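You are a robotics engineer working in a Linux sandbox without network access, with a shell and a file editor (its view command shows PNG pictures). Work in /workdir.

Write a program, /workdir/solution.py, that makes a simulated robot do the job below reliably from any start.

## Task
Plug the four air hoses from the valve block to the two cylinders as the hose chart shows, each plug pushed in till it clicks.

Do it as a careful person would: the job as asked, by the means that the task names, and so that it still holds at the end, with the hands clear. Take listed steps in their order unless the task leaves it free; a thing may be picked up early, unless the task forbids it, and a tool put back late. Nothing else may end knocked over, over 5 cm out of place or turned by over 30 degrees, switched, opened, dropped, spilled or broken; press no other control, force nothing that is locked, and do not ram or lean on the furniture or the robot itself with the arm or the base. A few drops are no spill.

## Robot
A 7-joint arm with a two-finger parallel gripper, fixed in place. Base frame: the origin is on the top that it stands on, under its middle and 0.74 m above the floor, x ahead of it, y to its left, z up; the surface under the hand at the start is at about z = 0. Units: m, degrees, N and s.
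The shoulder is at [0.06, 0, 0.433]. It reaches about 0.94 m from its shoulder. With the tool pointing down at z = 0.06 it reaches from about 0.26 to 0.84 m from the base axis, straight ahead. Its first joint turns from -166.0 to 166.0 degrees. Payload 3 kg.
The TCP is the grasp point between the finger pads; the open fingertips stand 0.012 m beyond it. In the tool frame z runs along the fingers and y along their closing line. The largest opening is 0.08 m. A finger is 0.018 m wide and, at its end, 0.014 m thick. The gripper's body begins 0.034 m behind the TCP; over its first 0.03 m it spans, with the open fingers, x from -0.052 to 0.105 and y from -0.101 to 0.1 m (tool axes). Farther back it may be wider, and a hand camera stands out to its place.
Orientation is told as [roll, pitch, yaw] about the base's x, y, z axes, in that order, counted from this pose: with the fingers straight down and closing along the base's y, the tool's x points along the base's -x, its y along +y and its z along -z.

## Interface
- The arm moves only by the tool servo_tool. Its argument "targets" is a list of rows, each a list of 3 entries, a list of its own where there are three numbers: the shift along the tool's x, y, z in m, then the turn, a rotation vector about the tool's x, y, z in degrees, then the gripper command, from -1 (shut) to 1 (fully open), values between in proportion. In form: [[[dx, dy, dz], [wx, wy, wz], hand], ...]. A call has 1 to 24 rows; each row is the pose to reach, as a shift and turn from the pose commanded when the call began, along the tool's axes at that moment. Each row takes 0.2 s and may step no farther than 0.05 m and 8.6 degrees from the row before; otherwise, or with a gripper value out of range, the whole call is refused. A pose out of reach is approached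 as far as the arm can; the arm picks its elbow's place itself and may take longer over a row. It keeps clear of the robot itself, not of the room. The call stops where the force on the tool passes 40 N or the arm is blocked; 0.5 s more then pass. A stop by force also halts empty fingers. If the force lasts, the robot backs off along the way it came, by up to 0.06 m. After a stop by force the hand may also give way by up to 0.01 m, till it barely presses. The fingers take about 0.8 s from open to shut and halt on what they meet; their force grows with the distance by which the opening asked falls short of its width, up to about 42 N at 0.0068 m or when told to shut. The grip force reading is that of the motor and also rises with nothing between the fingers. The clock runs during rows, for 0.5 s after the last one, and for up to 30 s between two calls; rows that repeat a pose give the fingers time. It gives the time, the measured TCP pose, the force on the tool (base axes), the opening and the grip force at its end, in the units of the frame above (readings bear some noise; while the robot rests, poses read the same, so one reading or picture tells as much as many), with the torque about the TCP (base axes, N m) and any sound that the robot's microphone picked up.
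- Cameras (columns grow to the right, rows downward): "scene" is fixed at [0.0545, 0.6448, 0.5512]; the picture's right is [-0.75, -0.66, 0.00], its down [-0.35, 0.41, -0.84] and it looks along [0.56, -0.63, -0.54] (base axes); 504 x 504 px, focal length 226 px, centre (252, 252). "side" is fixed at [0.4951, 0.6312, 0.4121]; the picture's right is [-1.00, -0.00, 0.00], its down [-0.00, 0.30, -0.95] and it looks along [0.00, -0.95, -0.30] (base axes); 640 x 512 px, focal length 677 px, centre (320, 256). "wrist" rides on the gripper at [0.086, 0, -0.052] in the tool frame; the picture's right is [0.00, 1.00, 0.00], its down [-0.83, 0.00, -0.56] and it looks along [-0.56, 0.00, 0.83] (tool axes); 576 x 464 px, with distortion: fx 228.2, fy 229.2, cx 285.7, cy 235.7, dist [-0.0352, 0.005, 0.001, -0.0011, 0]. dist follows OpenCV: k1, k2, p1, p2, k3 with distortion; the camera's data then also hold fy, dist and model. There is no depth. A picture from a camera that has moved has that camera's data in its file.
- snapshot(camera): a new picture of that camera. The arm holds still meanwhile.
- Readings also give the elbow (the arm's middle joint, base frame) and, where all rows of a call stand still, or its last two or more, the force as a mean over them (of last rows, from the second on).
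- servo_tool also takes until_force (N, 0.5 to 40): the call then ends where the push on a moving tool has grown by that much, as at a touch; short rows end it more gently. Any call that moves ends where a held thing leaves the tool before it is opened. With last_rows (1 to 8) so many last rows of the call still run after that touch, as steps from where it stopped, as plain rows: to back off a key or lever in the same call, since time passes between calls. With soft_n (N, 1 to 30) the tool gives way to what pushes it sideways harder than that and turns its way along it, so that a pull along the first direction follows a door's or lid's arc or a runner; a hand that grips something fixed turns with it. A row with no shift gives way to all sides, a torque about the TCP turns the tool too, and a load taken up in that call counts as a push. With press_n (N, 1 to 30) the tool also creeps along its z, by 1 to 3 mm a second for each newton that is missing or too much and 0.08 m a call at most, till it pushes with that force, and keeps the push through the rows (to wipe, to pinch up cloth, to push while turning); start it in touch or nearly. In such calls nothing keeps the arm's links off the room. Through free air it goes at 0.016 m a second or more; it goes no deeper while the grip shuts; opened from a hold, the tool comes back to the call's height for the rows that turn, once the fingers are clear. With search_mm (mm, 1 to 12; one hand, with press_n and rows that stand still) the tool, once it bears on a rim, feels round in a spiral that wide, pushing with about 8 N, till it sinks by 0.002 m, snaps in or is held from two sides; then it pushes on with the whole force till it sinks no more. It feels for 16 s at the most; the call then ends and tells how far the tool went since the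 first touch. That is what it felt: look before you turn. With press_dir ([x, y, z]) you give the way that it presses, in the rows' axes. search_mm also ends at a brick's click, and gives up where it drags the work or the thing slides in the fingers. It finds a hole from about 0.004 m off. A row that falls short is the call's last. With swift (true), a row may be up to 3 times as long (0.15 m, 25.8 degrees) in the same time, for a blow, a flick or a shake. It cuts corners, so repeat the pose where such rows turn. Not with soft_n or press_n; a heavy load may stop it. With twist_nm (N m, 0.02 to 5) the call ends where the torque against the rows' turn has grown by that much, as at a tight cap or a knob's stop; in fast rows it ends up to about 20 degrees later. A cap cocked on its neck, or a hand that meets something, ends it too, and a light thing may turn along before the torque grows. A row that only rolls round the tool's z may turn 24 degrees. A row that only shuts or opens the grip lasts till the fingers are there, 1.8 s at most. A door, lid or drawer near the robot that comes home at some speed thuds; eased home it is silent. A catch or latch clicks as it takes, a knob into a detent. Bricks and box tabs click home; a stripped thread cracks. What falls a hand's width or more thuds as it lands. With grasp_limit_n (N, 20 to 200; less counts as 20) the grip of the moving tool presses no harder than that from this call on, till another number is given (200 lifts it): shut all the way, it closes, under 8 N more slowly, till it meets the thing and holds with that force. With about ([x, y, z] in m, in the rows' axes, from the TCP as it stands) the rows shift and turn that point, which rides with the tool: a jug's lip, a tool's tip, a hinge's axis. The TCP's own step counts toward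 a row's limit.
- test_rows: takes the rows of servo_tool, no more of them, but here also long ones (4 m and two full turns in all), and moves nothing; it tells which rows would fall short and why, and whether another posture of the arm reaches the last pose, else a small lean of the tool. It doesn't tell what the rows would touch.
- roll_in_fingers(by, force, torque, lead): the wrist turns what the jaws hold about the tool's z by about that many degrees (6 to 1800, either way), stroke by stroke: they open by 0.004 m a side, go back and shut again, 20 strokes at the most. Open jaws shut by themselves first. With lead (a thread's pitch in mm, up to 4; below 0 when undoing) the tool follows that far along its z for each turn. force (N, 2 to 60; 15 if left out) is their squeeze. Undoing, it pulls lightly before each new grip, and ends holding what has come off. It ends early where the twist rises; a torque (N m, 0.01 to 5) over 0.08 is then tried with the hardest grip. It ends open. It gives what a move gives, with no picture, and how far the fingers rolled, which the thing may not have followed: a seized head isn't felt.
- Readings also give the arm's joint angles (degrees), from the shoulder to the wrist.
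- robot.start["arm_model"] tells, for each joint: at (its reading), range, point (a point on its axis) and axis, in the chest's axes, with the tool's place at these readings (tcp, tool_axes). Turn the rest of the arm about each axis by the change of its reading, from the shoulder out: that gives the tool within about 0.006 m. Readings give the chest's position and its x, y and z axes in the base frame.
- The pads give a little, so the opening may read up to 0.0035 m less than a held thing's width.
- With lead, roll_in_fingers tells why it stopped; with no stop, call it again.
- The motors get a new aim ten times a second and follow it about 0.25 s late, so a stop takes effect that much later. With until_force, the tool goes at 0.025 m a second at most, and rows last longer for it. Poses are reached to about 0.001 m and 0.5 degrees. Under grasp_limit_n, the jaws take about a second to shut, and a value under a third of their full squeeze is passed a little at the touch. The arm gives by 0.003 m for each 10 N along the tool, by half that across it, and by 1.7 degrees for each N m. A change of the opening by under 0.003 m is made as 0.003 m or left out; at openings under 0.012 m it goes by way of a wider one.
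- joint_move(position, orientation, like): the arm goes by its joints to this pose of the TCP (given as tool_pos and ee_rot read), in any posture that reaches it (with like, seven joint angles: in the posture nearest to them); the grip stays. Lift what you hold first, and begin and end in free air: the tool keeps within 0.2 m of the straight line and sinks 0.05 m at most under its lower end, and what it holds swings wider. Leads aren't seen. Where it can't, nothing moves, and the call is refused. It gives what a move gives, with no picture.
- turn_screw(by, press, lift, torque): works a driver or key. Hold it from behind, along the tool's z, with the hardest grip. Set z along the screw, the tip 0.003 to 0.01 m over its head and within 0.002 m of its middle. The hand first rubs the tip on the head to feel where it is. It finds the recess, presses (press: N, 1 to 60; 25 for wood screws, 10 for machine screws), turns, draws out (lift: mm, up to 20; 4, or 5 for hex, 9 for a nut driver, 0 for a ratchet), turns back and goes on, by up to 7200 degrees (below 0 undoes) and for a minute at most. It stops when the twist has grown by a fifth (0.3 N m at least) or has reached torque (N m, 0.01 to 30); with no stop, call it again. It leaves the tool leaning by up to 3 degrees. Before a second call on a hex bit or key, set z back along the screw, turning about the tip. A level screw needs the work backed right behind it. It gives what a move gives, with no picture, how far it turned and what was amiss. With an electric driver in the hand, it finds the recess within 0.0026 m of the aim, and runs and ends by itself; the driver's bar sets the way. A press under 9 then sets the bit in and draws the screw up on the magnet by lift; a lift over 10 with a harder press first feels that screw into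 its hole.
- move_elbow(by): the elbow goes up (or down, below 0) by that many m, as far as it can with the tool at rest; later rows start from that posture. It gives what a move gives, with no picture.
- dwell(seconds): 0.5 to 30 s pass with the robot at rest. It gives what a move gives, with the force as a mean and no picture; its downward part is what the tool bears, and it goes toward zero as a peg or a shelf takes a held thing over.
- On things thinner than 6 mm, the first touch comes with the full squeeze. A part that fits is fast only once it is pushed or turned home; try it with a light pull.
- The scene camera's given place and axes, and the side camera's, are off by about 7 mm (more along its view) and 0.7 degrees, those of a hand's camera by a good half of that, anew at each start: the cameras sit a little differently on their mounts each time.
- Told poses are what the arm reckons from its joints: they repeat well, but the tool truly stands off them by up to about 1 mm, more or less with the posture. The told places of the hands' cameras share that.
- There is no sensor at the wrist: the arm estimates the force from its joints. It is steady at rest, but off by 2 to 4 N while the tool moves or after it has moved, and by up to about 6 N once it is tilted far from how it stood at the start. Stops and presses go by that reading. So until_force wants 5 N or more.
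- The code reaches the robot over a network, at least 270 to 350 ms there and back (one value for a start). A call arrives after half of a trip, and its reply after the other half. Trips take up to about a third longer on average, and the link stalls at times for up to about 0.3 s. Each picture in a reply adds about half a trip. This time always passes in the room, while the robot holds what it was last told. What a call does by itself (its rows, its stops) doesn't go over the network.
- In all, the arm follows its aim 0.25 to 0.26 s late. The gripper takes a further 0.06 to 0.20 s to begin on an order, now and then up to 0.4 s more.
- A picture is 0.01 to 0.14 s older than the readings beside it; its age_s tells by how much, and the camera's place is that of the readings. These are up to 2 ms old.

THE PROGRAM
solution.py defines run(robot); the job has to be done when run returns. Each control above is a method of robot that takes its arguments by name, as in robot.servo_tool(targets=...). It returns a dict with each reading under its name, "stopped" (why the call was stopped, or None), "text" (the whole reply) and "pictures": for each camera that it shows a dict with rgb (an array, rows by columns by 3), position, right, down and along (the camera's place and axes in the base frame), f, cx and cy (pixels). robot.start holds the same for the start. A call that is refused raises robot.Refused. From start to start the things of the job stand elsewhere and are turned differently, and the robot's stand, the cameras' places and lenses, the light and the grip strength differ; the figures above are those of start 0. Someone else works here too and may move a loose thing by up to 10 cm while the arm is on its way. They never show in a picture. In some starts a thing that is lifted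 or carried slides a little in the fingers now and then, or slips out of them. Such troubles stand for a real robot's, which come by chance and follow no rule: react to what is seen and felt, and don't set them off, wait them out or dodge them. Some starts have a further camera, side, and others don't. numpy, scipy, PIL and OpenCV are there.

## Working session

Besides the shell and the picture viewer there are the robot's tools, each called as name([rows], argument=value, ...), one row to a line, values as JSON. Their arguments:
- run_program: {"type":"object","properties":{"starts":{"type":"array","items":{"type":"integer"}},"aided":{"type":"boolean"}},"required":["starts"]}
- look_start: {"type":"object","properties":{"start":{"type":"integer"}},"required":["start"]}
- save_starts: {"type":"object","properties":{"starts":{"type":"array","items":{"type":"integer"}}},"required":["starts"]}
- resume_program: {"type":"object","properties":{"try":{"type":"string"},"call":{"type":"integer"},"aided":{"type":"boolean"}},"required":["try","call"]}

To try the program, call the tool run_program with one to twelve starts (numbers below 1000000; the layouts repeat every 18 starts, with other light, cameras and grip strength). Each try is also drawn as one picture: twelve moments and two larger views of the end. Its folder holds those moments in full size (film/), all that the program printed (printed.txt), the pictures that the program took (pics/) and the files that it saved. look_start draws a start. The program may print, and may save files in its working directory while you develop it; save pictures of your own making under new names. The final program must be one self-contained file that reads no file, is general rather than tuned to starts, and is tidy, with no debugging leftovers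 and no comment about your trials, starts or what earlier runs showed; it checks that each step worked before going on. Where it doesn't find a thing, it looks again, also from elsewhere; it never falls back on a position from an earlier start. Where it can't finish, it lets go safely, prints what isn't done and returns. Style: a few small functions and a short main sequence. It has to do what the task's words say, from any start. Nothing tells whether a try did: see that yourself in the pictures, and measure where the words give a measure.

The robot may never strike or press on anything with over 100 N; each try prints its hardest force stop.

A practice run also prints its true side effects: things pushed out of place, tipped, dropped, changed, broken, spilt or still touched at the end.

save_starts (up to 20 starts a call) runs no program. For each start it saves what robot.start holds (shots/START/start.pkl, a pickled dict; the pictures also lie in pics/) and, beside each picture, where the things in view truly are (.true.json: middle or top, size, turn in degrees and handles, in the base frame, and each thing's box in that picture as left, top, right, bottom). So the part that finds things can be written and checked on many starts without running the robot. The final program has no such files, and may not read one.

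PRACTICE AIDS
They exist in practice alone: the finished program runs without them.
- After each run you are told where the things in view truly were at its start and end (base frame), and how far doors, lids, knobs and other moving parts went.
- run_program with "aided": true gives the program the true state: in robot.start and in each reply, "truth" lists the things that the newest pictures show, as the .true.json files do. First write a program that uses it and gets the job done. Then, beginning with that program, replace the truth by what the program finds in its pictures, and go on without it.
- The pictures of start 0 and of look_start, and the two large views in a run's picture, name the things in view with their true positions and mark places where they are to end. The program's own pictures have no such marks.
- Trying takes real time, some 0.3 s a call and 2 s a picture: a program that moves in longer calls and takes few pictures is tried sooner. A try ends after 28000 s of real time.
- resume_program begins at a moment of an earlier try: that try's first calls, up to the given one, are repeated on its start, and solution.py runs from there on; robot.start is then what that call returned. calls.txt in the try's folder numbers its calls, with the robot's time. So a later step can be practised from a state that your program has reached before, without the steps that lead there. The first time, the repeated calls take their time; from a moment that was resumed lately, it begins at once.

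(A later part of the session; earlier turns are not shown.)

run_program(starts=[10,11,12,13,14,15,16,17,19])

```text
start 10: the program ran to its end; ended at 28 s after 20 calls; force stops 0; side effects: none; picture: runs/009_start10/film.png
truly, at the start (base frame, m): blue air hose middle [0.545, -0.081, 0.003]; blue hose plug middle [0.705, -0.238, 0.008], turned -51.0 degrees; blue hose plug middle [0.385, 0.076, 0.008], turned -49.0 degrees; red air hose middle [0.468, -0.108, 0.003]; red hose plug middle [0.642, -0.249, 0.008], turned -43.0 degrees; red hose plug middle [0.294, 0.033, 0.008], turned -48.0 degrees; green air hose middle [0.55, -0.296, 0.004]; green hose plug middle [0.731, -0.429, 0.008], turned -55.0 degrees; green hose plug middle [0.367, -0.168, 0.008], turned 146.0 degrees; yellow air hose middle [0.406, -0.184, 0.003]; yellow hose plug middle [0.564, -0.34, 0.008], turned -42.0 degrees; yellow hose plug middle [0.252, -0.022, 0.008], turned -55.0 degrees
truly, at the end (base frame, m): blue air hose middle [0.545, -0.081, 0.003]; blue hose plug middle [0.705, -0.238, 0.008], turned -51.0 degrees; blue hose plug middle [0.385, 0.076, 0.008], turned -49.0 degrees; red air hose middle [0.468, -0.108, 0.003]; red hose plug middle [0.642, -0.249, 0.008], turned -43.0 degrees; red hose plug middle [0.294, 0.033, 0.008], turned -48.0 degrees; green air hose middle [0.55, -0.296, 0.004]; green hose plug middle [0.731, -0.429, 0.008], turned -55.0 degrees; green hose plug middle [0.367, -0.168, 0.008], turned 146.0 degrees; yellow air hose middle [0.406, -0.184, 0.003]; yellow hose plug middle [0.564, -0.34, 0.008], turned -42.0 degrees; yellow hose plug middle [0.252, -0.022, 0.008], turned -55.0 degrees; hose chart middle [0.227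, -0.395, 0.133], turned 127.0 degrees
Rail(origin=array([ 0.42679504, -0.27721707,  0.        ]), facing=np.float64(46.649428706081196)) 0.9005712270736694
Rail(origin=array([ 0.42385011, -0.28639336,  0.        ]), facing=np.float64(46.67620044248331)) 0.9493494629859924

start 11: the program ran to its end; ended at 29 s after 20 calls; force stops 0; side effects: none; picture: runs/009_start11/film.png
truly, at the start (base frame, m): blue air hose middle [0.592, -0.111, 0.003]; blue hose plug middle [0.763, -0.255, 0.008], turned -47.0 degrees; blue hose plug middle [0.421, 0.034, 0.008], turned -45.0 degrees; red air hose middle [0.658, -0.205, 0.003]; red hose plug middle [0.825, -0.355, 0.008], turned -45.0 degrees; red hose plug middle [0.491, -0.056, 0.008], turned -50.0 degrees; green air hose middle [0.577, -0.294, 0.003]; green hose plug middle [0.76, -0.423, 0.008], turned -39.0 degrees; green hose plug middle [0.394, -0.165, 0.008], turned -37.0 degrees; yellow air hose middle [0.491, -0.318, 0.003]; yellow hose plug middle [0.654, -0.472, 0.008], turned -57.0 degrees; yellow hose plug middle [0.328, -0.165, 0.008], turned -51.0 degrees
truly, at the end (base frame, m): blue air hose middle [0.592, -0.111, 0.003]; blue hose plug middle [0.763, -0.255, 0.008], turned -47.0 degrees; blue hose plug middle [0.421, 0.034, 0.008], turned -45.0 degrees; red air hose middle [0.658, -0.205, 0.003]; red hose plug middle [0.825, -0.355, 0.008], turned -45.0 degrees; red hose plug middle [0.491, -0.056, 0.008], turned -50.0 degrees; green air hose middle [0.577, -0.294, 0.003]; green hose plug middle [0.76, -0.423, 0.008], turned -39.0 degrees; green hose plug middle [0.394, -0.165, 0.008], turned -37.0 degrees; yellow air hose middle [0.491, -0.318, 0.003]; yellow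 hose plug middle [0.654, -0.472, 0.008], turned -57.0 degrees; yellow hose plug middle [0.328, -0.165, 0.008], turned -51.0 degrees
Rail(origin=array([ 0.49638835, -0.34915195,  0.        ]), facing=np.float64(44.06144496273703)) 0.9086370468139648
Rail(origin=array([ 0.49816005, -0.35662261,  0.        ]), facing=np.float64(45.670705185423714)) 0.9766412973403931

start 12: the program ran to its end; ended at 30 s after 20 calls; force stops 0; side effects: none; picture: runs/009_start12/film.png
truly, at the start (base frame, m): blue air hose middle [0.398, -0.163, 0.003]; blue hose plug middle [0.56, -0.318, 0.008], turned -55.0 degrees; blue hose plug middle [0.253, 0.006, 0.008], turned -72.0 degrees; red air hose middle [0.48, -0.32, 0.004]; red hose plug middle [0.644, -0.473, 0.008], turned -52.0 degrees; red hose plug middle [0.332, -0.153, 0.008], turned 124.0 degrees; green air hose middle [0.533, -0.193, 0.003]; green hose plug middle [0.706, -0.333, 0.008], turned -39.0 degrees; green hose plug middle [0.397, -0.019, 0.008], turned -79.0 degrees; yellow air hose middle [0.442, -0.261, 0.003]; yellow hose plug middle [0.608, -0.411, 0.008], turned -82.0 degrees; yellow hose plug middle [0.269, -0.118, 0.008], turned -58.0 degrees; hose chart middle [0.301, -0.566, 0.133], turned 126.0 degrees
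truly, at the end (base frame, m): blue air hose middle [0.398, -0.163, 0.003]; blue hose plug middle [0.56, -0.318, 0.008], turned -55.0 degrees; blue hose plug middle [0.253, 0.006, 0.008], turned -72.0 degrees; red air hose middle [0.48, -0.32, 0.004]; red hose plug middle [0.644, -0.473, 0.008], turned -52.0 degrees; red hose plug middle [0.332, -0.153, 0.008], turned 124.0 degrees; green air hose middle [0.533, -0.193, 0.003]; green hose plug middle [0.706, -0.333, 0.008], turned -39.0 degrees; green hose plug middle [0.397, -0.019, 0.008], turned -79.0 degrees; yellow air hose middle [0.442, -0.261, 0.003]; yellow hose plug middle [0.608, -0.411, 0.008], turned -82.0 degrees; yellow hose plug middle [0.269, -0.118, 0.008], turned -58.0 degrees; hose chart middle [0.301, -0.566, 0.133], turned 126.0 degrees
Rail(origin=array([ 0.3907085 , -0.30669986,  0.        ]), facing=np.float64(45.84125772691985)) 0.9349928498268127
Rail(origin=array([ 0.39173712, -0.31013199,  0.        ]), facing=np.float64(45.86076437309555)) 0.9582390785217285

start 13: the program ran to its end; ended at 31 s after 20 calls; force stops 0; side effects: none; picture: runs/009_start13/film.png
truly, at the start (base frame, m): blue air hose middle [0.42, 0.212, 0.003]; blue hose plug middle [0.644, 0.219, 0.008], turned -6.0 degrees; blue hose plug middle [0.196, 0.206, 0.008], turned -3.0 degrees; red air hose middle [0.467, 0.287, 0.003]; red hose plug middle [0.69, 0.263, 0.008], turned -10.0 degrees; red hose plug middle [0.244, 0.311, 0.008], turned -15.0 degrees; green air hose middle [0.63, 0.125, 0.003]; green hose plug middle [0.843, 0.063, 0.008], turned 1.0 degrees; green hose plug middle [0.419, 0.193, 0.008], turned -1.0 degrees; yellow air hose middle [0.576, 0.084, 0.005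]; yellow hose plug middle [0.792, 0.119, 0.008], turned -160.0 degrees; yellow hose plug middle [0.353, 0.093, 0.008], turned -43.0 degrees; hose chart middle [0.529, -0.188, 0.133], turned -167.0 degrees
truly, at the end (base frame, m): blue air hose middle [0.42, 0.212, 0.003]; blue hose plug middle [0.644, 0.219, 0.008], turned -6.0 degrees; blue hose plug middle [0.196, 0.206, 0.008], turned -3.0 degrees; red air hose middle [0.467, 0.287, 0.003]; red hose plug middle [0.69, 0.263, 0.008], turned -10.0 degrees; red hose plug middle [0.244, 0.311, 0.008], turned -15.0 degrees; green air hose middle [0.63, 0.125, 0.003]; green hose plug middle [0.843, 0.063, 0.008], turned 1.0 degrees; green hose plug middle [0.419, 0.193, 0.008], turned -1.0 degrees; yellow air hose middle [0.576, 0.084, 0.005]; yellow hose plug middle [0.792, 0.119, 0.008], turned -160.0 degrees; yellow hose plug middle [0.353, 0.093, 0.008], turned -43.0 degrees; hose chart middle [0.529, -0.188, 0.133], turned -167.0 degrees
Rail(origin=array([0.49157287, 0.05257205, 0.        ]), facing=np.float64(449.83366082214303)) 0.8708394169807434
Rail(origin=array([0.4980378 , 0.04703326, 0.        ]), facing=np.float64(91.22614878469957)) 0.9733287692070007

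start 14: the program ran to its end; ended at 33 s after 20 calls; force stops 0; side effects: none; picture: runs/009_start14/film.png
truly, at the start (base frame, m): blue air hose middle [0.593, -0.012, 0.003]; blue hose plug middle [0.756, -0.166, 0.008], turned -50.0 degrees; blue hose plug middle [0.429, 0.141, 0.008], turned -48.0 degrees; red air hose middle [0.627, -0.21, 0.003]; red hose plug middle [0.751, -0.397, 0.008], turned -60.0 degrees; red hose plug middle [0.503, -0.024, 0.008], turned -65.0 degrees; green air hose middle [0.5, -0.233, 0.003]; green hose plug middle [0.668, -0.382, 0.008], turned -45.0 degrees; green hose plug middle [0.333, -0.085, 0.008], turned -44.0 degrees; yellow air hose middle [0.509, -0.119, 0.003]; yellow hose plug middle [0.624, -0.312, 0.008], turned -73.0 degrees; yellow hose plug middle [0.395, 0.073, 0.008], turned -67.0 degrees; hose chart middle [0.262, -0.42, 0.133], turned 146.0 degrees
truly, at the end (base frame, m): blue air hose middle [0.593, -0.012, 0.003]; blue hose plug middle [0.756, -0.166, 0.008], turned -50.0 degrees; blue hose plug middle [0.429, 0.141, 0.008], turned -48.0 degrees; red air hose middle [0.627, -0.21, 0.003]; red hose plug middle [0.751, -0.397, 0.008], turned -60.0 degrees; red hose plug middle [0.503, -0.024, 0.008], turned -65.0 degrees; green air hose middle [0.5, -0.233, 0.003]; green hose plug middle [0.668, -0.382, 0.008], turned -45.0 degrees; green hose plug middle [0.333, -0.085, 0.008], turned -44.0 degrees; yellow air hose middle [0.509, -0.119, 0.003]; yellow hose plug middle [0.624, -0.312, 0.008], turned -73.0 degrees; yellow hose plug middle [0.395, 0.073, 0.008], turned -67.0 degrees
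Rail(origin=array([ 0.46289198, -0.24988911,  0.        ]), facing=np.float64(43.84125108487741)) 0.9048202037811279
Rail(origin=array([ 0.46813162, -0.25197368,  0.        ]), facing=np.float64(43.04425774706256)) 0.9809246063232422

start 15: the program ran to its end; ended at 28 s after 20 calls; force stops 0; side effects: none; picture: runs/009_start15/film.png
truly, at the start (base frame, m): blue air hose middle [0.57, -0.134, 0.003]; blue hose plug middle [0.738, -0.281, 0.008], turned -48.0 degrees; blue hose plug middle [0.402, 0.014, 0.008], turned -46.0 degrees; red air hose middle [0.586, -0.322, 0.003]; red hose plug middle [0.693, -0.518, 0.008], turned -67.0 degrees; red hose plug middle [0.48, -0.124, 0.008], turned -76.0 degrees; green air hose middle [0.396, -0.207, 0.003]; green hose plug middle [0.524, -0.39, 0.008], turned -59.0 degrees; green hose plug middle [0.268, -0.023, 0.008], turned -54.0 degrees; yellow air hose middle [0.491, -0.277, 0.005]; yellow hose plug middle [0.669, -0.41, 0.008], turned 153.0 degrees; yellow hose plug middle [0.323, -0.129, 0.008], turned 139.0 degrees
truly, at the end (base frame, m): blue air hose middle [0.57, -0.134, 0.003]; blue hose plug middle [0.738, -0.281, 0.008], turned -48.0 degrees; blue hose plug middle [0.402, 0.014, 0.008], turned -46.0 degrees; red air hose middle [0.586, -0.322, 0.003]; red hose plug middle [0.693, -0.518, 0.008], turned -67.0 degrees; red hose plug middle [0.48, -0.124, 0.008], turned -76.0 degrees; green air hose middle [0.396, -0.207, 0.003]; green hose plug middle [0.524, -0.39, 0.008], turned -59.0 degrees; green hose plug middle [0.268, -0.023, 0.008], turned -54.0 degrees; yellow air hose middle [0.491, -0.277, 0.005]; yellow hose plug middle [0.669, -0.41, 0.008],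 turned 153.0 degrees; yellow hose plug middle [0.323, -0.129, 0.008], turned 139.0 degrees; hose chart middle [0.254, -0.532, 0.133], turned 131.0 degrees
Rail(origin=array([ 0.42553238, -0.34955052,  0.        ]), facing=np.float64(46.14921787589418)) 0.9232391119003296
Rail(origin=array([ 0.41536949, -0.35878808,  0.        ]), facing=np.float64(45.6660356361954)) 0.9882095456123352

start 16: the program ran to its end; ended at 34 s after 20 calls; force stops 0; side effects: none; picture: runs/009_start16/film.png
truly, at the start (base frame, m): blue air hose middle [0.455, 0.239, 0.003]; blue hose plug middle [0.679, 0.248, 0.008], turned -5.0 degrees; blue hose plug middle [0.231, 0.23, 0.008], turned -2.0 degrees; red air hose middle [0.614, 0.08, 0.003]; red hose plug middle [0.838, 0.096, 0.008], turned -23.0 degrees; red hose plug middle [0.392, 0.057, 0.008], turned -17.0 degrees; green air hose middle [0.621, 0.018, 0.003]; green hose plug middle [0.845, 0.022, 0.008], turned -5.0 degrees; green hose plug middle [0.397, 0.014, 0.008], turned 2.0 degrees; yellow air hose middle [0.44, 0.092, 0.005]; yellow hose plug middle [0.652, 0.024, 0.01], turned -98.0 degrees; yellow hose plug middle [0.227, 0.156, 0.008], turned 69.0 degrees
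truly, at the end (base frame, m): blue air hose middle [0.455, 0.239, 0.003]; blue hose plug middle [0.679, 0.248, 0.008], turned -5.0 degrees; blue hose plug middle [0.231, 0.23, 0.008], turned -2.0 degrees; red air hose middle [0.614, 0.08, 0.003]; red hose plug middle [0.838, 0.096, 0.008], turned -23.0 degrees; red hose plug middle [0.392, 0.057, 0.008], turned -17.0 degrees; green air hose middle [0.621, 0.018, 0.003]; green hose plug middle [0.845, 0.022, 0.008], turned -5.0 degrees; green hose plug middle [0.397, 0.014, 0.008], turned 2.0 degrees; yellow air hose middle [0.44, 0.092, 0.005]; yellow hose plug middle [0.652, 0.024, 0.01], turned -98.0 degrees; yellow hose plug middle [0.227, 0.156, 0.008], turned 69.0 degrees; hose chart middle [0.502, -0.254, 0.133], turned 161.0 degrees
Rail(origin=array([0.49276555, 0.00568879, 0.        ]), facing=np.float64(449.8223526292631)) 0.8479359149932861
Rail(origin=array([0.49619578, 0.00426083, 0.        ]), facing=np.float64(88.33506953375989)) 0.9819268584251404

start 17: the program ran to its end; ended at 28 s after 20 calls; force stops 0; side effects: none; picture: runs/009_start17/film.png
truly, at the start (base frame, m): blue air hose middle [0.547, -0.191, 0.003]; blue hose plug middle [0.698, -0.357, 0.008], turned -55.0 degrees; blue hose plug middle [0.396, -0.026, 0.008], turned -52.0 degrees; red air hose middle [0.449, -0.174, 0.003]; red hose plug middle [0.587, -0.351, 0.008], turned -56.0 degrees; red hose plug middle [0.312, 0.003, 0.008], turned -61.0 degrees; green air hose middle [0.565, -0.359, 0.003]; green hose plug middle [0.718, -0.523, 0.008], turned -50.0 degrees; green hose plug middle [0.411, -0.196, 0.008], turned -49.0 degrees; yellow air hose middle [0.473, -0.408, 0.003]; yellow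 hose plug middle [0.632, -0.566, 0.008], turned -58.0 degrees; yellow hose plug middle [0.314, -0.251, 0.008], turned -52.0 degrees
truly, at the end (base frame, m): blue air hose middle [0.547, -0.191, 0.003]; blue hose plug middle [0.698, -0.357, 0.008], turned -55.0 degrees; blue hose plug middle [0.396, -0.026, 0.008], turned -52.0 degrees; red air hose middle [0.449, -0.174, 0.003]; red hose plug middle [0.587, -0.351, 0.008], turned -56.0 degrees; red hose plug middle [0.312, 0.003, 0.008], turned -61.0 degrees; green air hose middle [0.565, -0.359, 0.003]; green hose plug middle [0.718, -0.523, 0.008], turned -50.0 degrees; green hose plug middle [0.411, -0.196, 0.008], turned -49.0 degrees; yellow air hose middle [0.473, -0.408, 0.003]; yellow hose plug middle [0.632, -0.566, 0.008], turned -58.0 degrees; yellow hose plug middle [0.314, -0.251, 0.008], turned -52.0 degrees
Rail(origin=array([ 0.3939849 , -0.38624443,  0.        ]), facing=np.float64(43.20381297302042)) 0.979908287525177
Rail(origin=array([ 0.3878341 , -0.38638612,  0.        ]), facing=np.float64(46.461365158426794)) 0.976538360118866

start 19: the program ran to its end; ended at 31 s after 20 calls; force stops 0; side effects: none; picture: runs/009_start19/film.png
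truly, at the start (base frame, m): blue air hose middle [0.55, -0.153, 0.005]; blue hose plug middle [0.717, -0.303, 0.008], turned -132.0 degrees; blue hose plug middle [0.398, 0.011, 0.008], turned 41.0 degrees; red air hose middle [0.601, -0.203, 0.003]; red hose plug middle [0.743, -0.373, 0.008], turned -32.0 degrees; red hose plug middle [0.464, -0.027, 0.008], turned -44.0 degrees; green air hose middle [0.456, -0.342, 0.003]; green hose plug middle [0.627, -0.487, 0.008], turned -43.0 degrees; green hose plug middle [0.285, -0.198, 0.008], turned -42.0 degrees; yellow air hose middle [0.447, -0.207, 0.003]; yellow hose plug middle [0.602, -0.369, 0.008], turned -60.0 degrees; yellow hose plug middle [0.291, -0.046, 0.008], turned -54.0 degrees; hose chart middle [0.184, -0.442, 0.133], turned 147.0 degrees
truly, at the end (base frame, m): blue air hose middle [0.55, -0.153, 0.005]; blue hose plug middle [0.717, -0.303, 0.008], turned -132.0 degrees; blue hose plug middle [0.398, 0.011, 0.008], turned 41.0 degrees; red air hose middle [0.601, -0.203, 0.003]; red hose plug middle [0.743, -0.373, 0.008], turned -32.0 degrees; red hose plug middle [0.464, -0.027, 0.008], turned -44.0 degrees; green air hose middle [0.456, -0.342, 0.003]; green hose plug middle [0.627, -0.487, 0.008], turned -43.0 degrees; green hose plug middle [0.285, -0.198, 0.008], turned -42.0 degrees; yellow air hose middle [0.447, -0.207, 0.003]; yellow hose plug middle [0.602, -0.369, 0.008], turned -60.0 degrees; yellow hose plug middle [0.291, -0.046, 0.008], turned -54.0 degrees
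Rail(origin=array([ 0.43777515, -0.3472489 ,  0.        ]), facing=np.float64(43.35480706206834)) 0.9442319869995117
Rail(origin=array([ 0.43385128, -0.34525427,  0.        ]), facing=np.float64(44.93130333555425)) 0.9684416055679321
```

```bash
cd /workdir && ls && cat src/a_base.py src/b_arm.py src/c_rail.py
```

```text
__pycache__
ba.py
build.py
col.py
dev.py
exp.py
m1.py
m2.py
m3.py
pics
prog.py
runs
shots
solution.py
src
start0
t1.py
tail.py
v
x0.npy
"""Plugs the four air hoses into the valve block and the cylinders as the hose chart shows.

Everything is found with the wrist camera. Lengths are in metres and angles in degrees.
The rail's frame has u along the sockets (left to right), n out of them, and z up.
A hand pose is a TCP position, a heading (where the camera's side faces) and a lean backwards.
"""
from dataclasses import dataclass

import cv2
import numpy as np
from scipy.optimize import least_squares, minimize
from scipy.spatial.transform import Rotation

UP = np.array([0.0, 0.0, 1.0])
COLOURS = ("red", "yellow", "blue", "green")

# The fixture, in the rail's frame.
SOCKET_U = np.array([-0.2075, -0.132, -0.066, -0.022, 0.022, 0.066, 0.132, 0.2075])
SOCKET_Z = 0.040
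BLOCK_TOP, SOLENOID_TOP = 0.066, 0.090


class Trouble(Exception):
    """Something that the job cannot go on without is missing."""


# ---------------------------------------------------------------- geometry

def toward(heading):
    return np.array([np.cos(np.radians(heading)), np.sin(np.radians(heading)), 0.0])


def heading_of(vector):
    return float(np.degrees(np.arctan2(vector[1], vector[0])))


def nearest_turn(angle, centre):
    """The angle plus the whole turns that bring it closest to centre."""
    return centre + (angle - centre + 180) % 360 - 180


def unit(vector):
    return vector / np.linalg.norm(vector, axis=-1, keepdims=True)


def hand_axes(heading, lean):
    """The tool's x, y and z axes as columns."""
    c, s = np.cos(np.radians(lean)), np.sin(np.radians(lean))
    x, z = c * toward(heading) + s * UP, s * toward(heading) - c * UP
    return np.column_stack([x, np.cross(z, x), z])


def grid(first, second):
    return np.stack(np.meshgrid(first, second), axis=-1)


def ramp(values, low, high):
    return np.clip((values - low) / (high - low), 0, 1)


@dataclass
class Rail:
    origin: np.ndarray  # on the bench, under the middle of the sockets' face
    facing: float       # heading of n

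    @property
    def axes(self):
        return np.array([toward(self.facing + 90), toward(self.facing), UP])

    def to_base(self, u, n, z):
        return self.origin + np.stack(np.broadcast_arrays(u, n, z), axis=-1) @ self.axes

    def from_base(self, points):
        return (points - self.origin) @ self.axes.T


# ---------------------------------------------------------------- pictures

class View:
    """A picture from the wrist camera, with the hand's pose when it was taken."""

    def __init__(self, picture, tcp, tool, opening, mount=np.zeros(6)):
        self.rgb = np.asarray(picture["rgb"])
        self.tcp, self.tool, self.opening = tcp, tool, opening
        self.told_place = np.array(picture["position"], float)
        self.told_axes = np.array([picture[k] for k in ("right", "down", "along")], float)
        self.lens = np.array([[picture["f"], 0, picture["cx"]],
                              [0, picture.get("fy", picture["f"]), picture["cy"]], [0, 0, 1]])
        self.dist = np.array(picture.get("dist", [0] * 5), float)
        self.remount(mount)
        self.free = self._free_of_hand()
        self.maps = colour_maps(self.rgb, self.free)

    def remount(self, mount):
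        """Corrects the told camera pose by a shift and a turn in the camera's own axes."""
        self.place = self.told_place + mount[:3] @ self.told_axes
        self.axes = Rotation.from_rotvec(mount[3:]).as_matrix() @ self.told_axes

    def project(self, points):
        local = (points - self.place) @ self.axes.T
        depth = np.maximum(local[..., 2], 1e-3)
        x, y = np.clip(local[..., 0] / depth, -2, 2), np.clip(local[..., 1] / depth, -2, 2)
        k1, k2, p1, p2, k3 = self.dist
        r2 = x * x + y * y
        gain = 1 + r2 * (k1 + r2 * (k2 + r2 * k3))
        bent = np.stack([x * gain + 2 * p1 * x * y + p2 * (r2 + 2 * x * x),
                         y * gain + 2 * p2 * x * y + p1 * (r2 + 2 * y * y)], axis=-1)
        return bent * np.diag(self.lens)[:2] + self.lens[:2, 2]

    def normalised(self, pixels):
        flat = cv2.undistortPoints(np.float64(pixels).reshape(-1, 1, 2), self.lens, self.dist)[:, 0]
        return unit(np.column_stack([flat, np.ones(len(flat))]))

    def on_level(self, pixels, z):
        rays = self.normalised(pixels) @ self.axes
        return self.place + rays * ((z - self.place[2]) / np.minimum(rays[:, 2:], -1e-3))

    def sample(self, name, points):
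        """A colour map's values where the points show; points is rows x columns x 3."""
        return cv2.remap(self.maps[name], np.float32(self.project(points)), None, cv2.INTER_LINEAR)

    def _free_of_hand(self):
        free = np.ones(self.rgb.shape[:2], np.uint8)
        half = self.opening / 2
        parts = [[(x, side * (half + y), z) for x in (-0.012, 0.012) for y, z in outline]
                 for side in (-1, 1)
                 for outline in ([(-0.002, 0.014), (0.015, 0.014), (-0.002, -0.009), (0.02, -0.009)],
                                 [(0.002, -0.007), (0.02, -0.007), (0.002, -0.036), (0.034, -0.036)])]
        for part in parts:
            pixels = self.project(self.tcp + np.array(part) @ self.tool.T)
            cv2.fillConvexPoly(free, cv2.convexHull(np.int32(pixels)), 0)
        free[int(self.project(self.tcp + self.tool @ [0.02, 0, -0.031])[1]):] = 0
        return free


def colour_maps(rgb, free):
    """How much each pixel looks like each hose colour, like wood, steel or something black."""
    image = cv2.GaussianBlur(np.float32(rgb), (0, 0), 0.7)
    red, green, blue = cv2.split(image)
    bright = image.max(axis=2)
    warmth = (red - blue) / (bright + 10)
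    hue = (green - blue) / np.maximum(red - blue, 1)
    woody = (warmth > 0.25) & (hue > 0.35) & (hue < 0.68) & (free > 0)
    wood_hue, wood_bright = (np.median(hue[woody]), np.median(bright[woody])) if woody.any() else (0.53, 150)
    scale = bright + 0.08 * wood_bright
    off_wood = (green - blue - wood_hue * (red - blue)) / scale
    maps = {"red": ramp(-off_wood, 0.07, 0.22) * ramp((red - green) / scale, 0.2, 0.35),
            "yellow": ramp(off_wood, 0.025, 0.1) * ramp((red - blue) / scale, 0.25, 0.4)
            * ramp((red - green) / scale, -0.03, 0.04),
            "blue": ramp((blue - red) / scale, 0.15, 0.45),
            "green": ramp((green - np.maximum(red, blue)) / scale, 0.02, 0.25),
            "wood": ramp(warmth, 0.15, 0.28) * ramp(abs(off_wood), 0.09, 0.04),
            "steel": ramp(warmth, 0.17, 0.05) * ramp(bright / wood_bright, 0.45, 0.7),
            "black": ramp(bright / wood_bright, 0.6, 0.35),
            "bright": bright / wood_bright,
            "seen": np.ones_like(bright)}
    return {name: np.float32(values * free) for name, values in maps.items()}


# ---------------------------------------------------------------- the arm

class Arm:
    """Moves the hand. Rows count from the commanded pose, so that pose is tracked as the aim."""

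    def __init__(self, robot):
        self.robot = robot
        self.mount = np.zeros(6)
        self.heard = ""
        self.note(robot.start)
        self.opening = self.width
        self.heading = nearest_turn(heading_of(self.tool[:, 0]), 180)
        self.resync()

    def note(self, reply):
        self.tcp = np.array(reply["tool_pos"], float)
        self.tool = Rotation.from_euler("xyz", reply["ee_rot"], degrees=True).as_matrix() * [-1, 1, -1]
        self.width = reply["width"]
        self.joints = np.array(reply["joint angles"], float)
        self.force = np.array(reply.get("mean force", reply["wrist_force"]), float)
        self.heard += str(reply.get("heard", ""))
        self.reply = reply

    def resync(self):
        self.aim, self.aim_axes = self.tcp, self.tool
        self.heading = nearest_turn(heading_of(self.tool[:, 0]), self.heading)
        self.lean = float(np.degrees(np.arcsin(self.tool[2, 0])))

    def rows(self, poses):
        hand = float(np.clip(self.opening / 0.04 - 1, -1, 1))
        return [[((position - self.aim) @ self.aim_axes).tolist(),
                 Rotation.from_matrix(self.aim_axes.T @ hand_axes(heading, lean)).as_rotvec(True).tolist(), hand]
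                for position, heading, lean in poses]

    def path(self, stations, step, turn):
        """Evenly spaced poses from the aim through the stations (position, heading, lean)."""
        poses, last = [], np.array([*self.aim, self.heading, self.lean])
        for position, heading, lean in stations:
            change = np.array([*position, heading, lean]) - last
            count = int(max(np.linalg.norm(change[:3]) / step, np.linalg.norm(change[3:]) / turn) - 1e-6) + 1
            poses += [last + change * k / count for k in range(1, count + 1)]
            last = poses[-1]
        return [(pose[:3], pose[3], pose[4]) for pose in poses]

    def follow(self, stations, step=0.04, turn=7.0, hold=0, **options):
        """Runs through the stations; False if the arm was stopped or fell short."""
        poses = self.path(stations, step, turn)
        poses += poses[-1:] * hold
        for first in range(0, len(poses), 24):
            part = poses[first:first + 24]
            self.note(self.robot.servo_tool(targets=self.rows(part), **options))
            self.aim, self.heading, self.lean = part[-1]
            self.aim_axes = hand_axes(self.heading, self.lean)
            if self.reply["stopped"] or "press_n" in options:
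                self.resync()
                return not self.reply["stopped"]
        return True

    def move(self, position, heading=None, lean=None, **options):
        return self.follow([(position, self.heading if heading is None else heading,
                             self.lean if lean is None else lean)], **options)

    def grip(self, opening, **options):
        self.opening = opening
        self.move(self.aim, hold=1, **options)

    def look(self):
        picture = self.robot.snapshot(camera="wrist")["pictures"]["wrist"]
        return View(picture, self.tcp, self.tool, self.width, self.mount)


# ---------------------------------------------------------------- finding the rail

def rail_marks():
    """Places (u, n, z) on and around the rail, by the colour map that they should show."""
    both = lambda us: [side * u for u in us for side in (-1, 1)]
    blocks = [(u + du, n, BLOCK_TOP) for u in both([0.132, 0.2075])
              for du in (-0.009, 0.009) for n in (-0.01, -0.04)]
    solenoids = [(u + du, n, SOLENOID_TOP) for u in both([0.022, 0.066])
                 for du in (-0.006, 0.006) for n in (-0.021, -0.04)]
    jaws = [(u, n, 0.03) for u in both([0.265, 0.29, 0.315]) for n in (-0.02, -0.04)]
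    bench = [(u, n, 0.0) for u in np.linspace(-0.3, 0.3, 7) for n in (0.03, 0.06, -0.125)]
    return [("steel", 1.5, blocks), ("black", 1.0, solenoids), ("black", 0.5, jaws), ("wood", 1.0, bench)]


def rail_match(view, rail):
    return sum(weight * view.sample(name, rail.to_base(*np.array(marks).T)[None]).mean()
               for name, weight, marks in rail_marks()) / 4


def search_rail(view, cell=0.006, span=0.9):
    """The best pose of the rail out of all places and turns on the bench."""
    steps = np.arange(-span, span, cell)
    floor = grid(view.tcp[0] + steps, view.tcp[1] + steps)
    pad, size = int(0.36 / cell), len(steps)
    layers = []
    for name, weight, marks in rail_marks():
        level = view.sample(name, np.dstack([floor, np.full((size, size), marks[0][2])]))
        layers.append((np.pad(cv2.blur(level, (2, 2)), pad) * weight / len(marks), np.array(marks)))
    best = (-1, None)
    for facing in np.arange(0, 360, 2.0):
        total = np.zeros((size, size), np.float32)
        for level, marks in layers:
            for x, y, _ in np.int32(np.round(marks @ Rail(0, facing).axes / cell)) + pad:
                total += level[y:y + size, x:x + size]
        if total.max() > best[0]:
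            best = (total.max(), Rail(np.append(floor.reshape(-1, 2)[total.argmax()], 0), facing))
    return best[1]


def refine_rail(view, rail):
    """The nearby pose that matches the picture best, and how well (0 to 1)."""
    moved = lambda x: Rail(rail.to_base(x[0] / 100, x[1] / 100, 0), rail.facing + x[2])
    fit = minimize(lambda x: -rail_match(view, moved(x)), np.zeros(3), method="Nelder-Mead",
                   options={"initial_simplex": np.vstack([np.zeros(3), np.eye(3)]) - 0.25, "xatol": 0.02})
    return moved(fit.x), -fit.fun


def facing_the_hoses(view, rail):
    """The rail looks much the same from behind: its front is where the hoses lie."""
    def hose_share(candidate):
        area = grid(np.arange(-0.3, 0.3, 0.002), np.arange(0.01, 0.28, 0.002))
        points = candidate.to_base(area[..., 0], area[..., 1], 0.003)
        on_wood = cv2.blur(view.sample("wood", points), (15, 15)) > 0.5
        return sum((view.sample(colour, points) * on_wood).sum() for colour in ("red", "blue", "green"))
    return max(rail, Rail(rail.to_base(0, -0.055, 0), rail.facing + 180), key=hose_share)
```

```bash
cd /workdir && cat dev.py ba.py exp.py tail.py build.py; ls runs; ls runs/008_start1 runs/008_start1/pics
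```

```text
import pickle, json, numpy as np, cv2, glob, os
def load(i): return pickle.load(open(f'/workdir/shots/{i}/start.pkl','rb'))
def loadpic(path):
    p=json.load(open(path[:-4]+'.json'))
    for k in ('position','right','down','along'): p[k]=np.array(p[k])
    p['rgb']=cv2.imread(path)[:,:,::-1].copy()
    return p
def KD(p):
    return np.array([[p['f'],0,p['cx']],[0,p.get('fy',p['f']),p['cy']],[0,0,1.]]), np.array(p.get('dist',[0,0,0,0,0]),float)
def Rc(p): return np.array([p['right'],p['down'],p['along']],float)
def rays(p,uv):
    K,D=KD(p)
    n=cv2.undistortPoints(np.array(uv,float).reshape(-1,1,2),K,D).reshape(-1,2)
    d=np.c_[n,np.ones(len(n))]@Rc(p)
    return d/np.linalg.norm(d,axis=1)[:,None]
def onz(p,uv,z=0):
    d=rays(p,uv); t=(z-p['position'][2])/d[:,2]
    return p['position']+d*t[:,None]
def proj(p,X):
    K,D=KD(p)
    c=(np.array(X,float).reshape(-1,3)-p['position'])@Rc(p).T
    return cv2.projectPoints(c,np.zeros(3),np.zeros(3),K,D)[0].reshape(-1,2)
def tri(ps,uvs):
    A=np.zeros((3,3));b=np.zeros(3)
    for p,uv in zip(ps,uvs):
        d=rays(p,[uv])[0];M=np.eye(3)-np.outer(d,d);A+=M;b+=M@p['position']
    return np.linalg.solve(A,b)
def sheet(ims,cols,path,scale=1):
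    ims=[cv2.resize(np.ascontiguousarray(i),None,fx=scale,fy=scale,interpolation=cv2.INTER_CUBIC if scale>1 else cv2.INTER_AREA) for i in ims]
    h=max(i.shape[0] for i in ims);w=max(i.shape[1] for i in ims)
    rows=(len(ims)+cols-1)//cols
    o=np.zeros((rows*h,cols*w,3),np.uint8)
    for k,i in enumerate(ims):
        if i.ndim==2: i=np.dstack([i]*3)
        o[k//cols*h:k//cols*h+i.shape[0],k%cols*w:k%cols*w+i.shape[1]]=i
    cv2.imwrite(path,o[:,:,::-1])
CAM=np.array([[0,1,0],[-0.8267,0,-0.5626],[-0.5626,0,0.8267]])
def view(p,opening=0.08,mount=np.zeros(6)):
    import prog
    if isinstance(p,str): p=loadpic(p)
    tool=Rc(p).T@CAM;tcp=p['position']-tool@[0.0863,0,-0.0515]
    return prog.View(p,tcp,tool,opening,mount)
def drawrail(v,r,im):
    for name,w,m in __import__('prog').rail_marks():
        for x,y in v.project(r.to_base(*np.array(m).T)): cv2.circle(im,(int(round(x)),int(round(y))),1,{'steel':(0,255,255),'black':(255,0,255),'wood':(255,255,255)}[name],-1)
from dev import *
from scipy.optimize import least_squares
from scipy.spatial.transform import Rotation as Rot
def corr(p,x):
    q=dict(p);R=Rc(p);q['position']=p['position']+x[:3]@R
    R2=Rot.from_rotvec(x[3:6]).as_matrix()@R
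    q['right'],q['down'],q['along']=R2
    return q
def calib(ps):
    sift=cv2.SIFT_create(contrastThreshold=0.015)
    F=[]
    for p in ps:
        m=np.full(p['rgb'].shape[:2],255,np.uint8);m[420:]=0;m[295:,:200]=0;m[295:,365:]=0
        k,d=sift.detectAndCompute(cv2.cvtColor(p['rgb'],cv2.COLOR_RGB2GRAY),m)
        F.append((np.array([a.pt for a in k]),d))
    M=[]
    for i in range(len(ps)):
        for j in range(i):
            mm=[a for a,b in cv2.BFMatcher().knnMatch(F[i][1],F[j][1],k=2) if a.distance<0.75*b.distance]
            if len(mm)>3: M.append((i,j,F[i][0][[a.queryIdx for a in mm]],F[j][0][[a.trainIdx for a in mm]]))
    def res(x):
        o=[];Q=[corr(p,x) for p in ps]
        for i,j,a,b in M:
            da,db=rays(Q[i],a),rays(Q[j],b);t=Q[j]['position']-Q[i]['position'];t/=np.linalg.norm(t)
            e=np.cross(da,db)@t
            o.append(228*e/np.sqrt((np.cross(da,t)**2).sum(1)+(np.cross(db,t)**2).sum(1)))
        return np.concatenate(o)
    x=np.zeros(6)
    for sc in (3,1,0.5): x=least_squares(res,x,loss='cauchy',f_scale=sc,x_scale=0.01).x
    r=res(x);print(len(r),(abs(r)<1).mean(),np.median(abs(r)),x[:3]*1000,np.degrees(x[3:]))
    return x
def ortho(p,O,U,V,w,h,res):
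    a,b=np.meshgrid(np.arange(int(w/res))*res,np.arange(int(h/res))*res)
    X=np.array(O)+a[...,None]*np.array(U)+b[...,None]*np.array(V)
    c=(X-p['position'])@Rc(p).T
    x=c[...,0]/c[...,2];y=c[...,1]/c[...,2];r2=x*x+y*y;k1,k2,p1,p2,k3=p.get('dist',[0]*5)
    s=1+k1*r2+k2*r2*r2
    u=p['f']*(x*s+2*p1*x*y+p2*(r2+2*x*x))+p['cx'];v=p.get('fy',p['f'])*(y*s+p1*(r2+2*y*y)+2*p2*x*y)+p['cy']
    u[c[...,2]<0.01]=-9
    return cv2.remap(p['rgb'],u.astype('f4'),v.astype('f4'),cv2.INTER_CUBIC)
if __name__=='__main__':
    ps=[loadpic(f) for f in sorted(glob.glob('runs/004_start0/pics/*wrist.png'))]
    x=calib(ps);np.save('x0.npy',x)
    calib(ps[::2]);calib(ps[1::2])
import numpy as np, time
from scipy.spatial.transform import Rotation as Rot
R0=np.diag([-1.,1,-1]);Z=np.array([0,0,1.])
def pose(r): return np.array(r['tool_pos'],float), Rot.from_euler('xyz',r['ee_rot'],degrees=True).as_matrix()@R0
def hv(h): return np.array([np.cos(np.radians(h)),np.sin(np.radians(h)),0])
def hd(v): return np.degrees(np.arctan2(v[1],v[0]))
def frame(h,lean):
    l=np.radians(lean);d=hv(h)
    x=np.cos(l)*d+np.sin(l)*Z;z=np.sin(l)*d-np.cos(l)*Z
    return np.c_[x,np.cross(z,x),z]
def G(w): return float(np.clip(w/0.04-1,-1,1))
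class A:
    def __init__(s,robot,C,h,heading=None):
        s.robot=robot;s.r=robot.start;s.g=G(s.r['width']) if s.r['grip_force']<10 else -1
        s.C=np.array(C);s.n=hv(h);s.u=hv(h+90);s.F=np.array([s.u,s.n,Z]);s.hin=h+180
        s.h=hd(pose(s.r)[1][:,0])%360 if heading is None else heading
        s.sync()
    def W(s,u,n,z): return s.C+np.array([u,n,z])@s.F
    def L(s,p): return np.round((np.array(p)-s.C)@s.F.T*1000,1)
    def log(s,tag=''):
        r=s.r;print(tag,r['time'],s.L(r['tool_pos']),r['ee_rot'],'F',np.round(s.F@r['wrist_force'],1),'w',r['width'],r['grip_force'],'q',[round(a) for a in r['joint angles']],r['stopped'] or '',{k:v for k,v in r.items() if k not in ('time','tool_pos','ee_rot','wrist_force','torque','width','grip_force','joint angles','elbow','chest position','chest axes','text','stopped','pictures','truth') and 'joints allow' not in k and k not in ('stops so far','mean force')} or '')
    def sync(s): s.cp,s.cR=pose(s.r)
    def go(s,p,h=None,lean=None,w=None,step=0.04,turn=7,hold=0,tag='',**kw):
        if w is not None: s.g=G(w)
        p0,Rr=s.cp,s.cR;l0=np.degrees(np.arcsin(Rr[2,0]));h0=hd(Rr[:,0]);h0=s.h+(h0-s.h+180)%360-180
        if h is None: h=s.h
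        if lean is None: lean=s.lean
        p=np.array(p)
        n=max(1,int(np.ceil(max(np.linalg.norm(p-p0)/step,np.hypot(h-h0,lean-l0)/turn))))
        path=[(p0+(p-p0)*k/n,frame(h0+(h-h0)*k/n,l0+(lean-l0)*k/n)) for k in range(1,n+1)]
        path+=[path[-1]]*hold
        s.h=h;s.lean=lean
        while path:
            p0,Rr=s.cp,s.cR
            rows=[[list(Rr.T@(q-p0)),list(np.degrees(Rot.from_matrix(Rr.T@R).as_rotvec())),s.g] for q,R in path[:24]];s.cp,s.cR=path[:24][-1];path=path[24:]
            s.r=s.robot.servo_tool(targets=rows,**kw)
            q,R=pose(s.r);s.log(tag+' e%s %.1f'%(np.round(s.F@(q-s.cp)*1000,1),np.degrees(Rot.from_matrix(R.T@s.cR).magnitude())))
            if s.r['stopped'] or 'press_n' in kw: s.sync();break
        return s.r
    def grip(s,w,**kw):
        s.g=G(w);s.r=s.robot.servo_tool(targets=[[[0,0,0],[0,0,0],s.g]]*2,**kw);s.log('grip')
    def p(s): return pose(s.r)[0]
    def snap(s,*cams):
        T={}
        for c in cams or ('wrist','side'):
            q=s.robot.snapshot(camera=c)
            for t in q.get('truth',[]): T[(t['name'],tuple(t['centre']))]=t
        s.T=list(T.values());return q
    def plugs(s,col):
        hs=[t for t in s.T if t['name']==col+' air hose'];o=[]
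        for t in s.T:
            if t['name']==col+' hose plug':
                c=np.array(t['centre']);e=min((np.array(k) for k in hs[0]['corners']),key=lambda k:np.linalg.norm(k-c));d=(c-e)/np.linalg.norm(c-e)
                o.append((c-0.007*d,d));print('  plug',col,s.L(o[-1][0]),np.round(s.F@d,2),'tilt',t['tilt'],'yaw',t['yaw'])
        return sorted(o,key=lambda a:s.u@a[0])
    def near(s,h): # heading within the wrist range
        az=hd(s.p());return az+225+(h-az-225+180)%360-180
    def pick(s,c,d,lean=20,w=0.03,**kw):
        h=hd(d);az=hd(c);h=az+225+(h-az-225+180)%360-180;d=hv(h)
        p=c-0.003*d;p[2]=0.0155
        s.go(p+0.10*Z,h,lean,w=w);s.snap('wrist')
        s.go(p+0.02*Z);s.go(p,step=0.01);s.grip(0,**kw);s.snap()
        s.go(p+0.09*Z,step=0.02);s.snap()
def run(robot):
    arm=Arm(robot)
    arm.move(np.array([0.45,0,0.46]),180,25)
    v=arm.look();rail,s=refine_rail(v,facing_the_hoses(v,search_rail(v)));print(rail,s)
    h=nearest_turn(rail.facing+180,225)
    arm.move(rail.to_base(0,0.2,0.33),h,30)
    v=arm.look();rail,s=refine_rail(v,facing_the_hoses(v,search_rail(v)));print(rail,s)
    h=nearest_turn(rail.facing+180,225)
    for u,n,z,dh,l in [(0,0.2,0.3,0,72),(-0.15,0.14,0.12,0,62),(0,0.14,0.12,0,62),(0.15,0.14,0.12,0,62),(0.1,0.17,0.2,-60,30),(0.17,0.21,0.2,0,28),(-0.17,0.21,0.2,0,28),(-0.1,0.17,0.2,60,30)]:
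        ok=arm.move(rail.to_base(u,n,z),h+dh,l);arm.look()
        if not ok: print(u,n,z,arm.reply['stopped'])
import glob,sys
src=''.join(open(f).read() for f in sorted(glob.glob('/workdir/src/*.py')))
open('/workdir/prog.py','w').write(src)
if len(sys.argv)>1: open('/workdir/solution.py','w').write(src+''.join('\n\n'+open(f).read() for f in sys.argv[1:] if f!='-'))
003_start0
004_start0
005_start0
006_start0
007_start1003
007_start5
007_start5004
007_start500500
007_start8
007_start8080
008_start1
008_start2
008_start3
008_start4
008_start5
008_start6
008_start7
008_start8
008_start9
009_start10
009_start11
009_start12
009_start13
009_start14
009_start15
009_start16
009_start17
009_start19
runs/008_start1:
calls.txt
film
film.png
pics
printed.txt
solution.py

runs/008_start1/pics:
000_scene.json
000_scene.png
000_side.json
000_side.png
000_wrist.json
000_wrist.png
002_wrist.json
002_wrist.png
005_wrist.json
005_wrist.png
007_wrist.json
007_wrist.png
010_wrist.json
010_wrist.png
012_wrist.json
012_wrist.png
014_wrist.json
014_wrist.png
017_wrist.json
017_wrist.png
020_wrist.json
020_wrist.png
022_wrist.json
022_wrist.png
025_wrist.json
025_wrist.png
```

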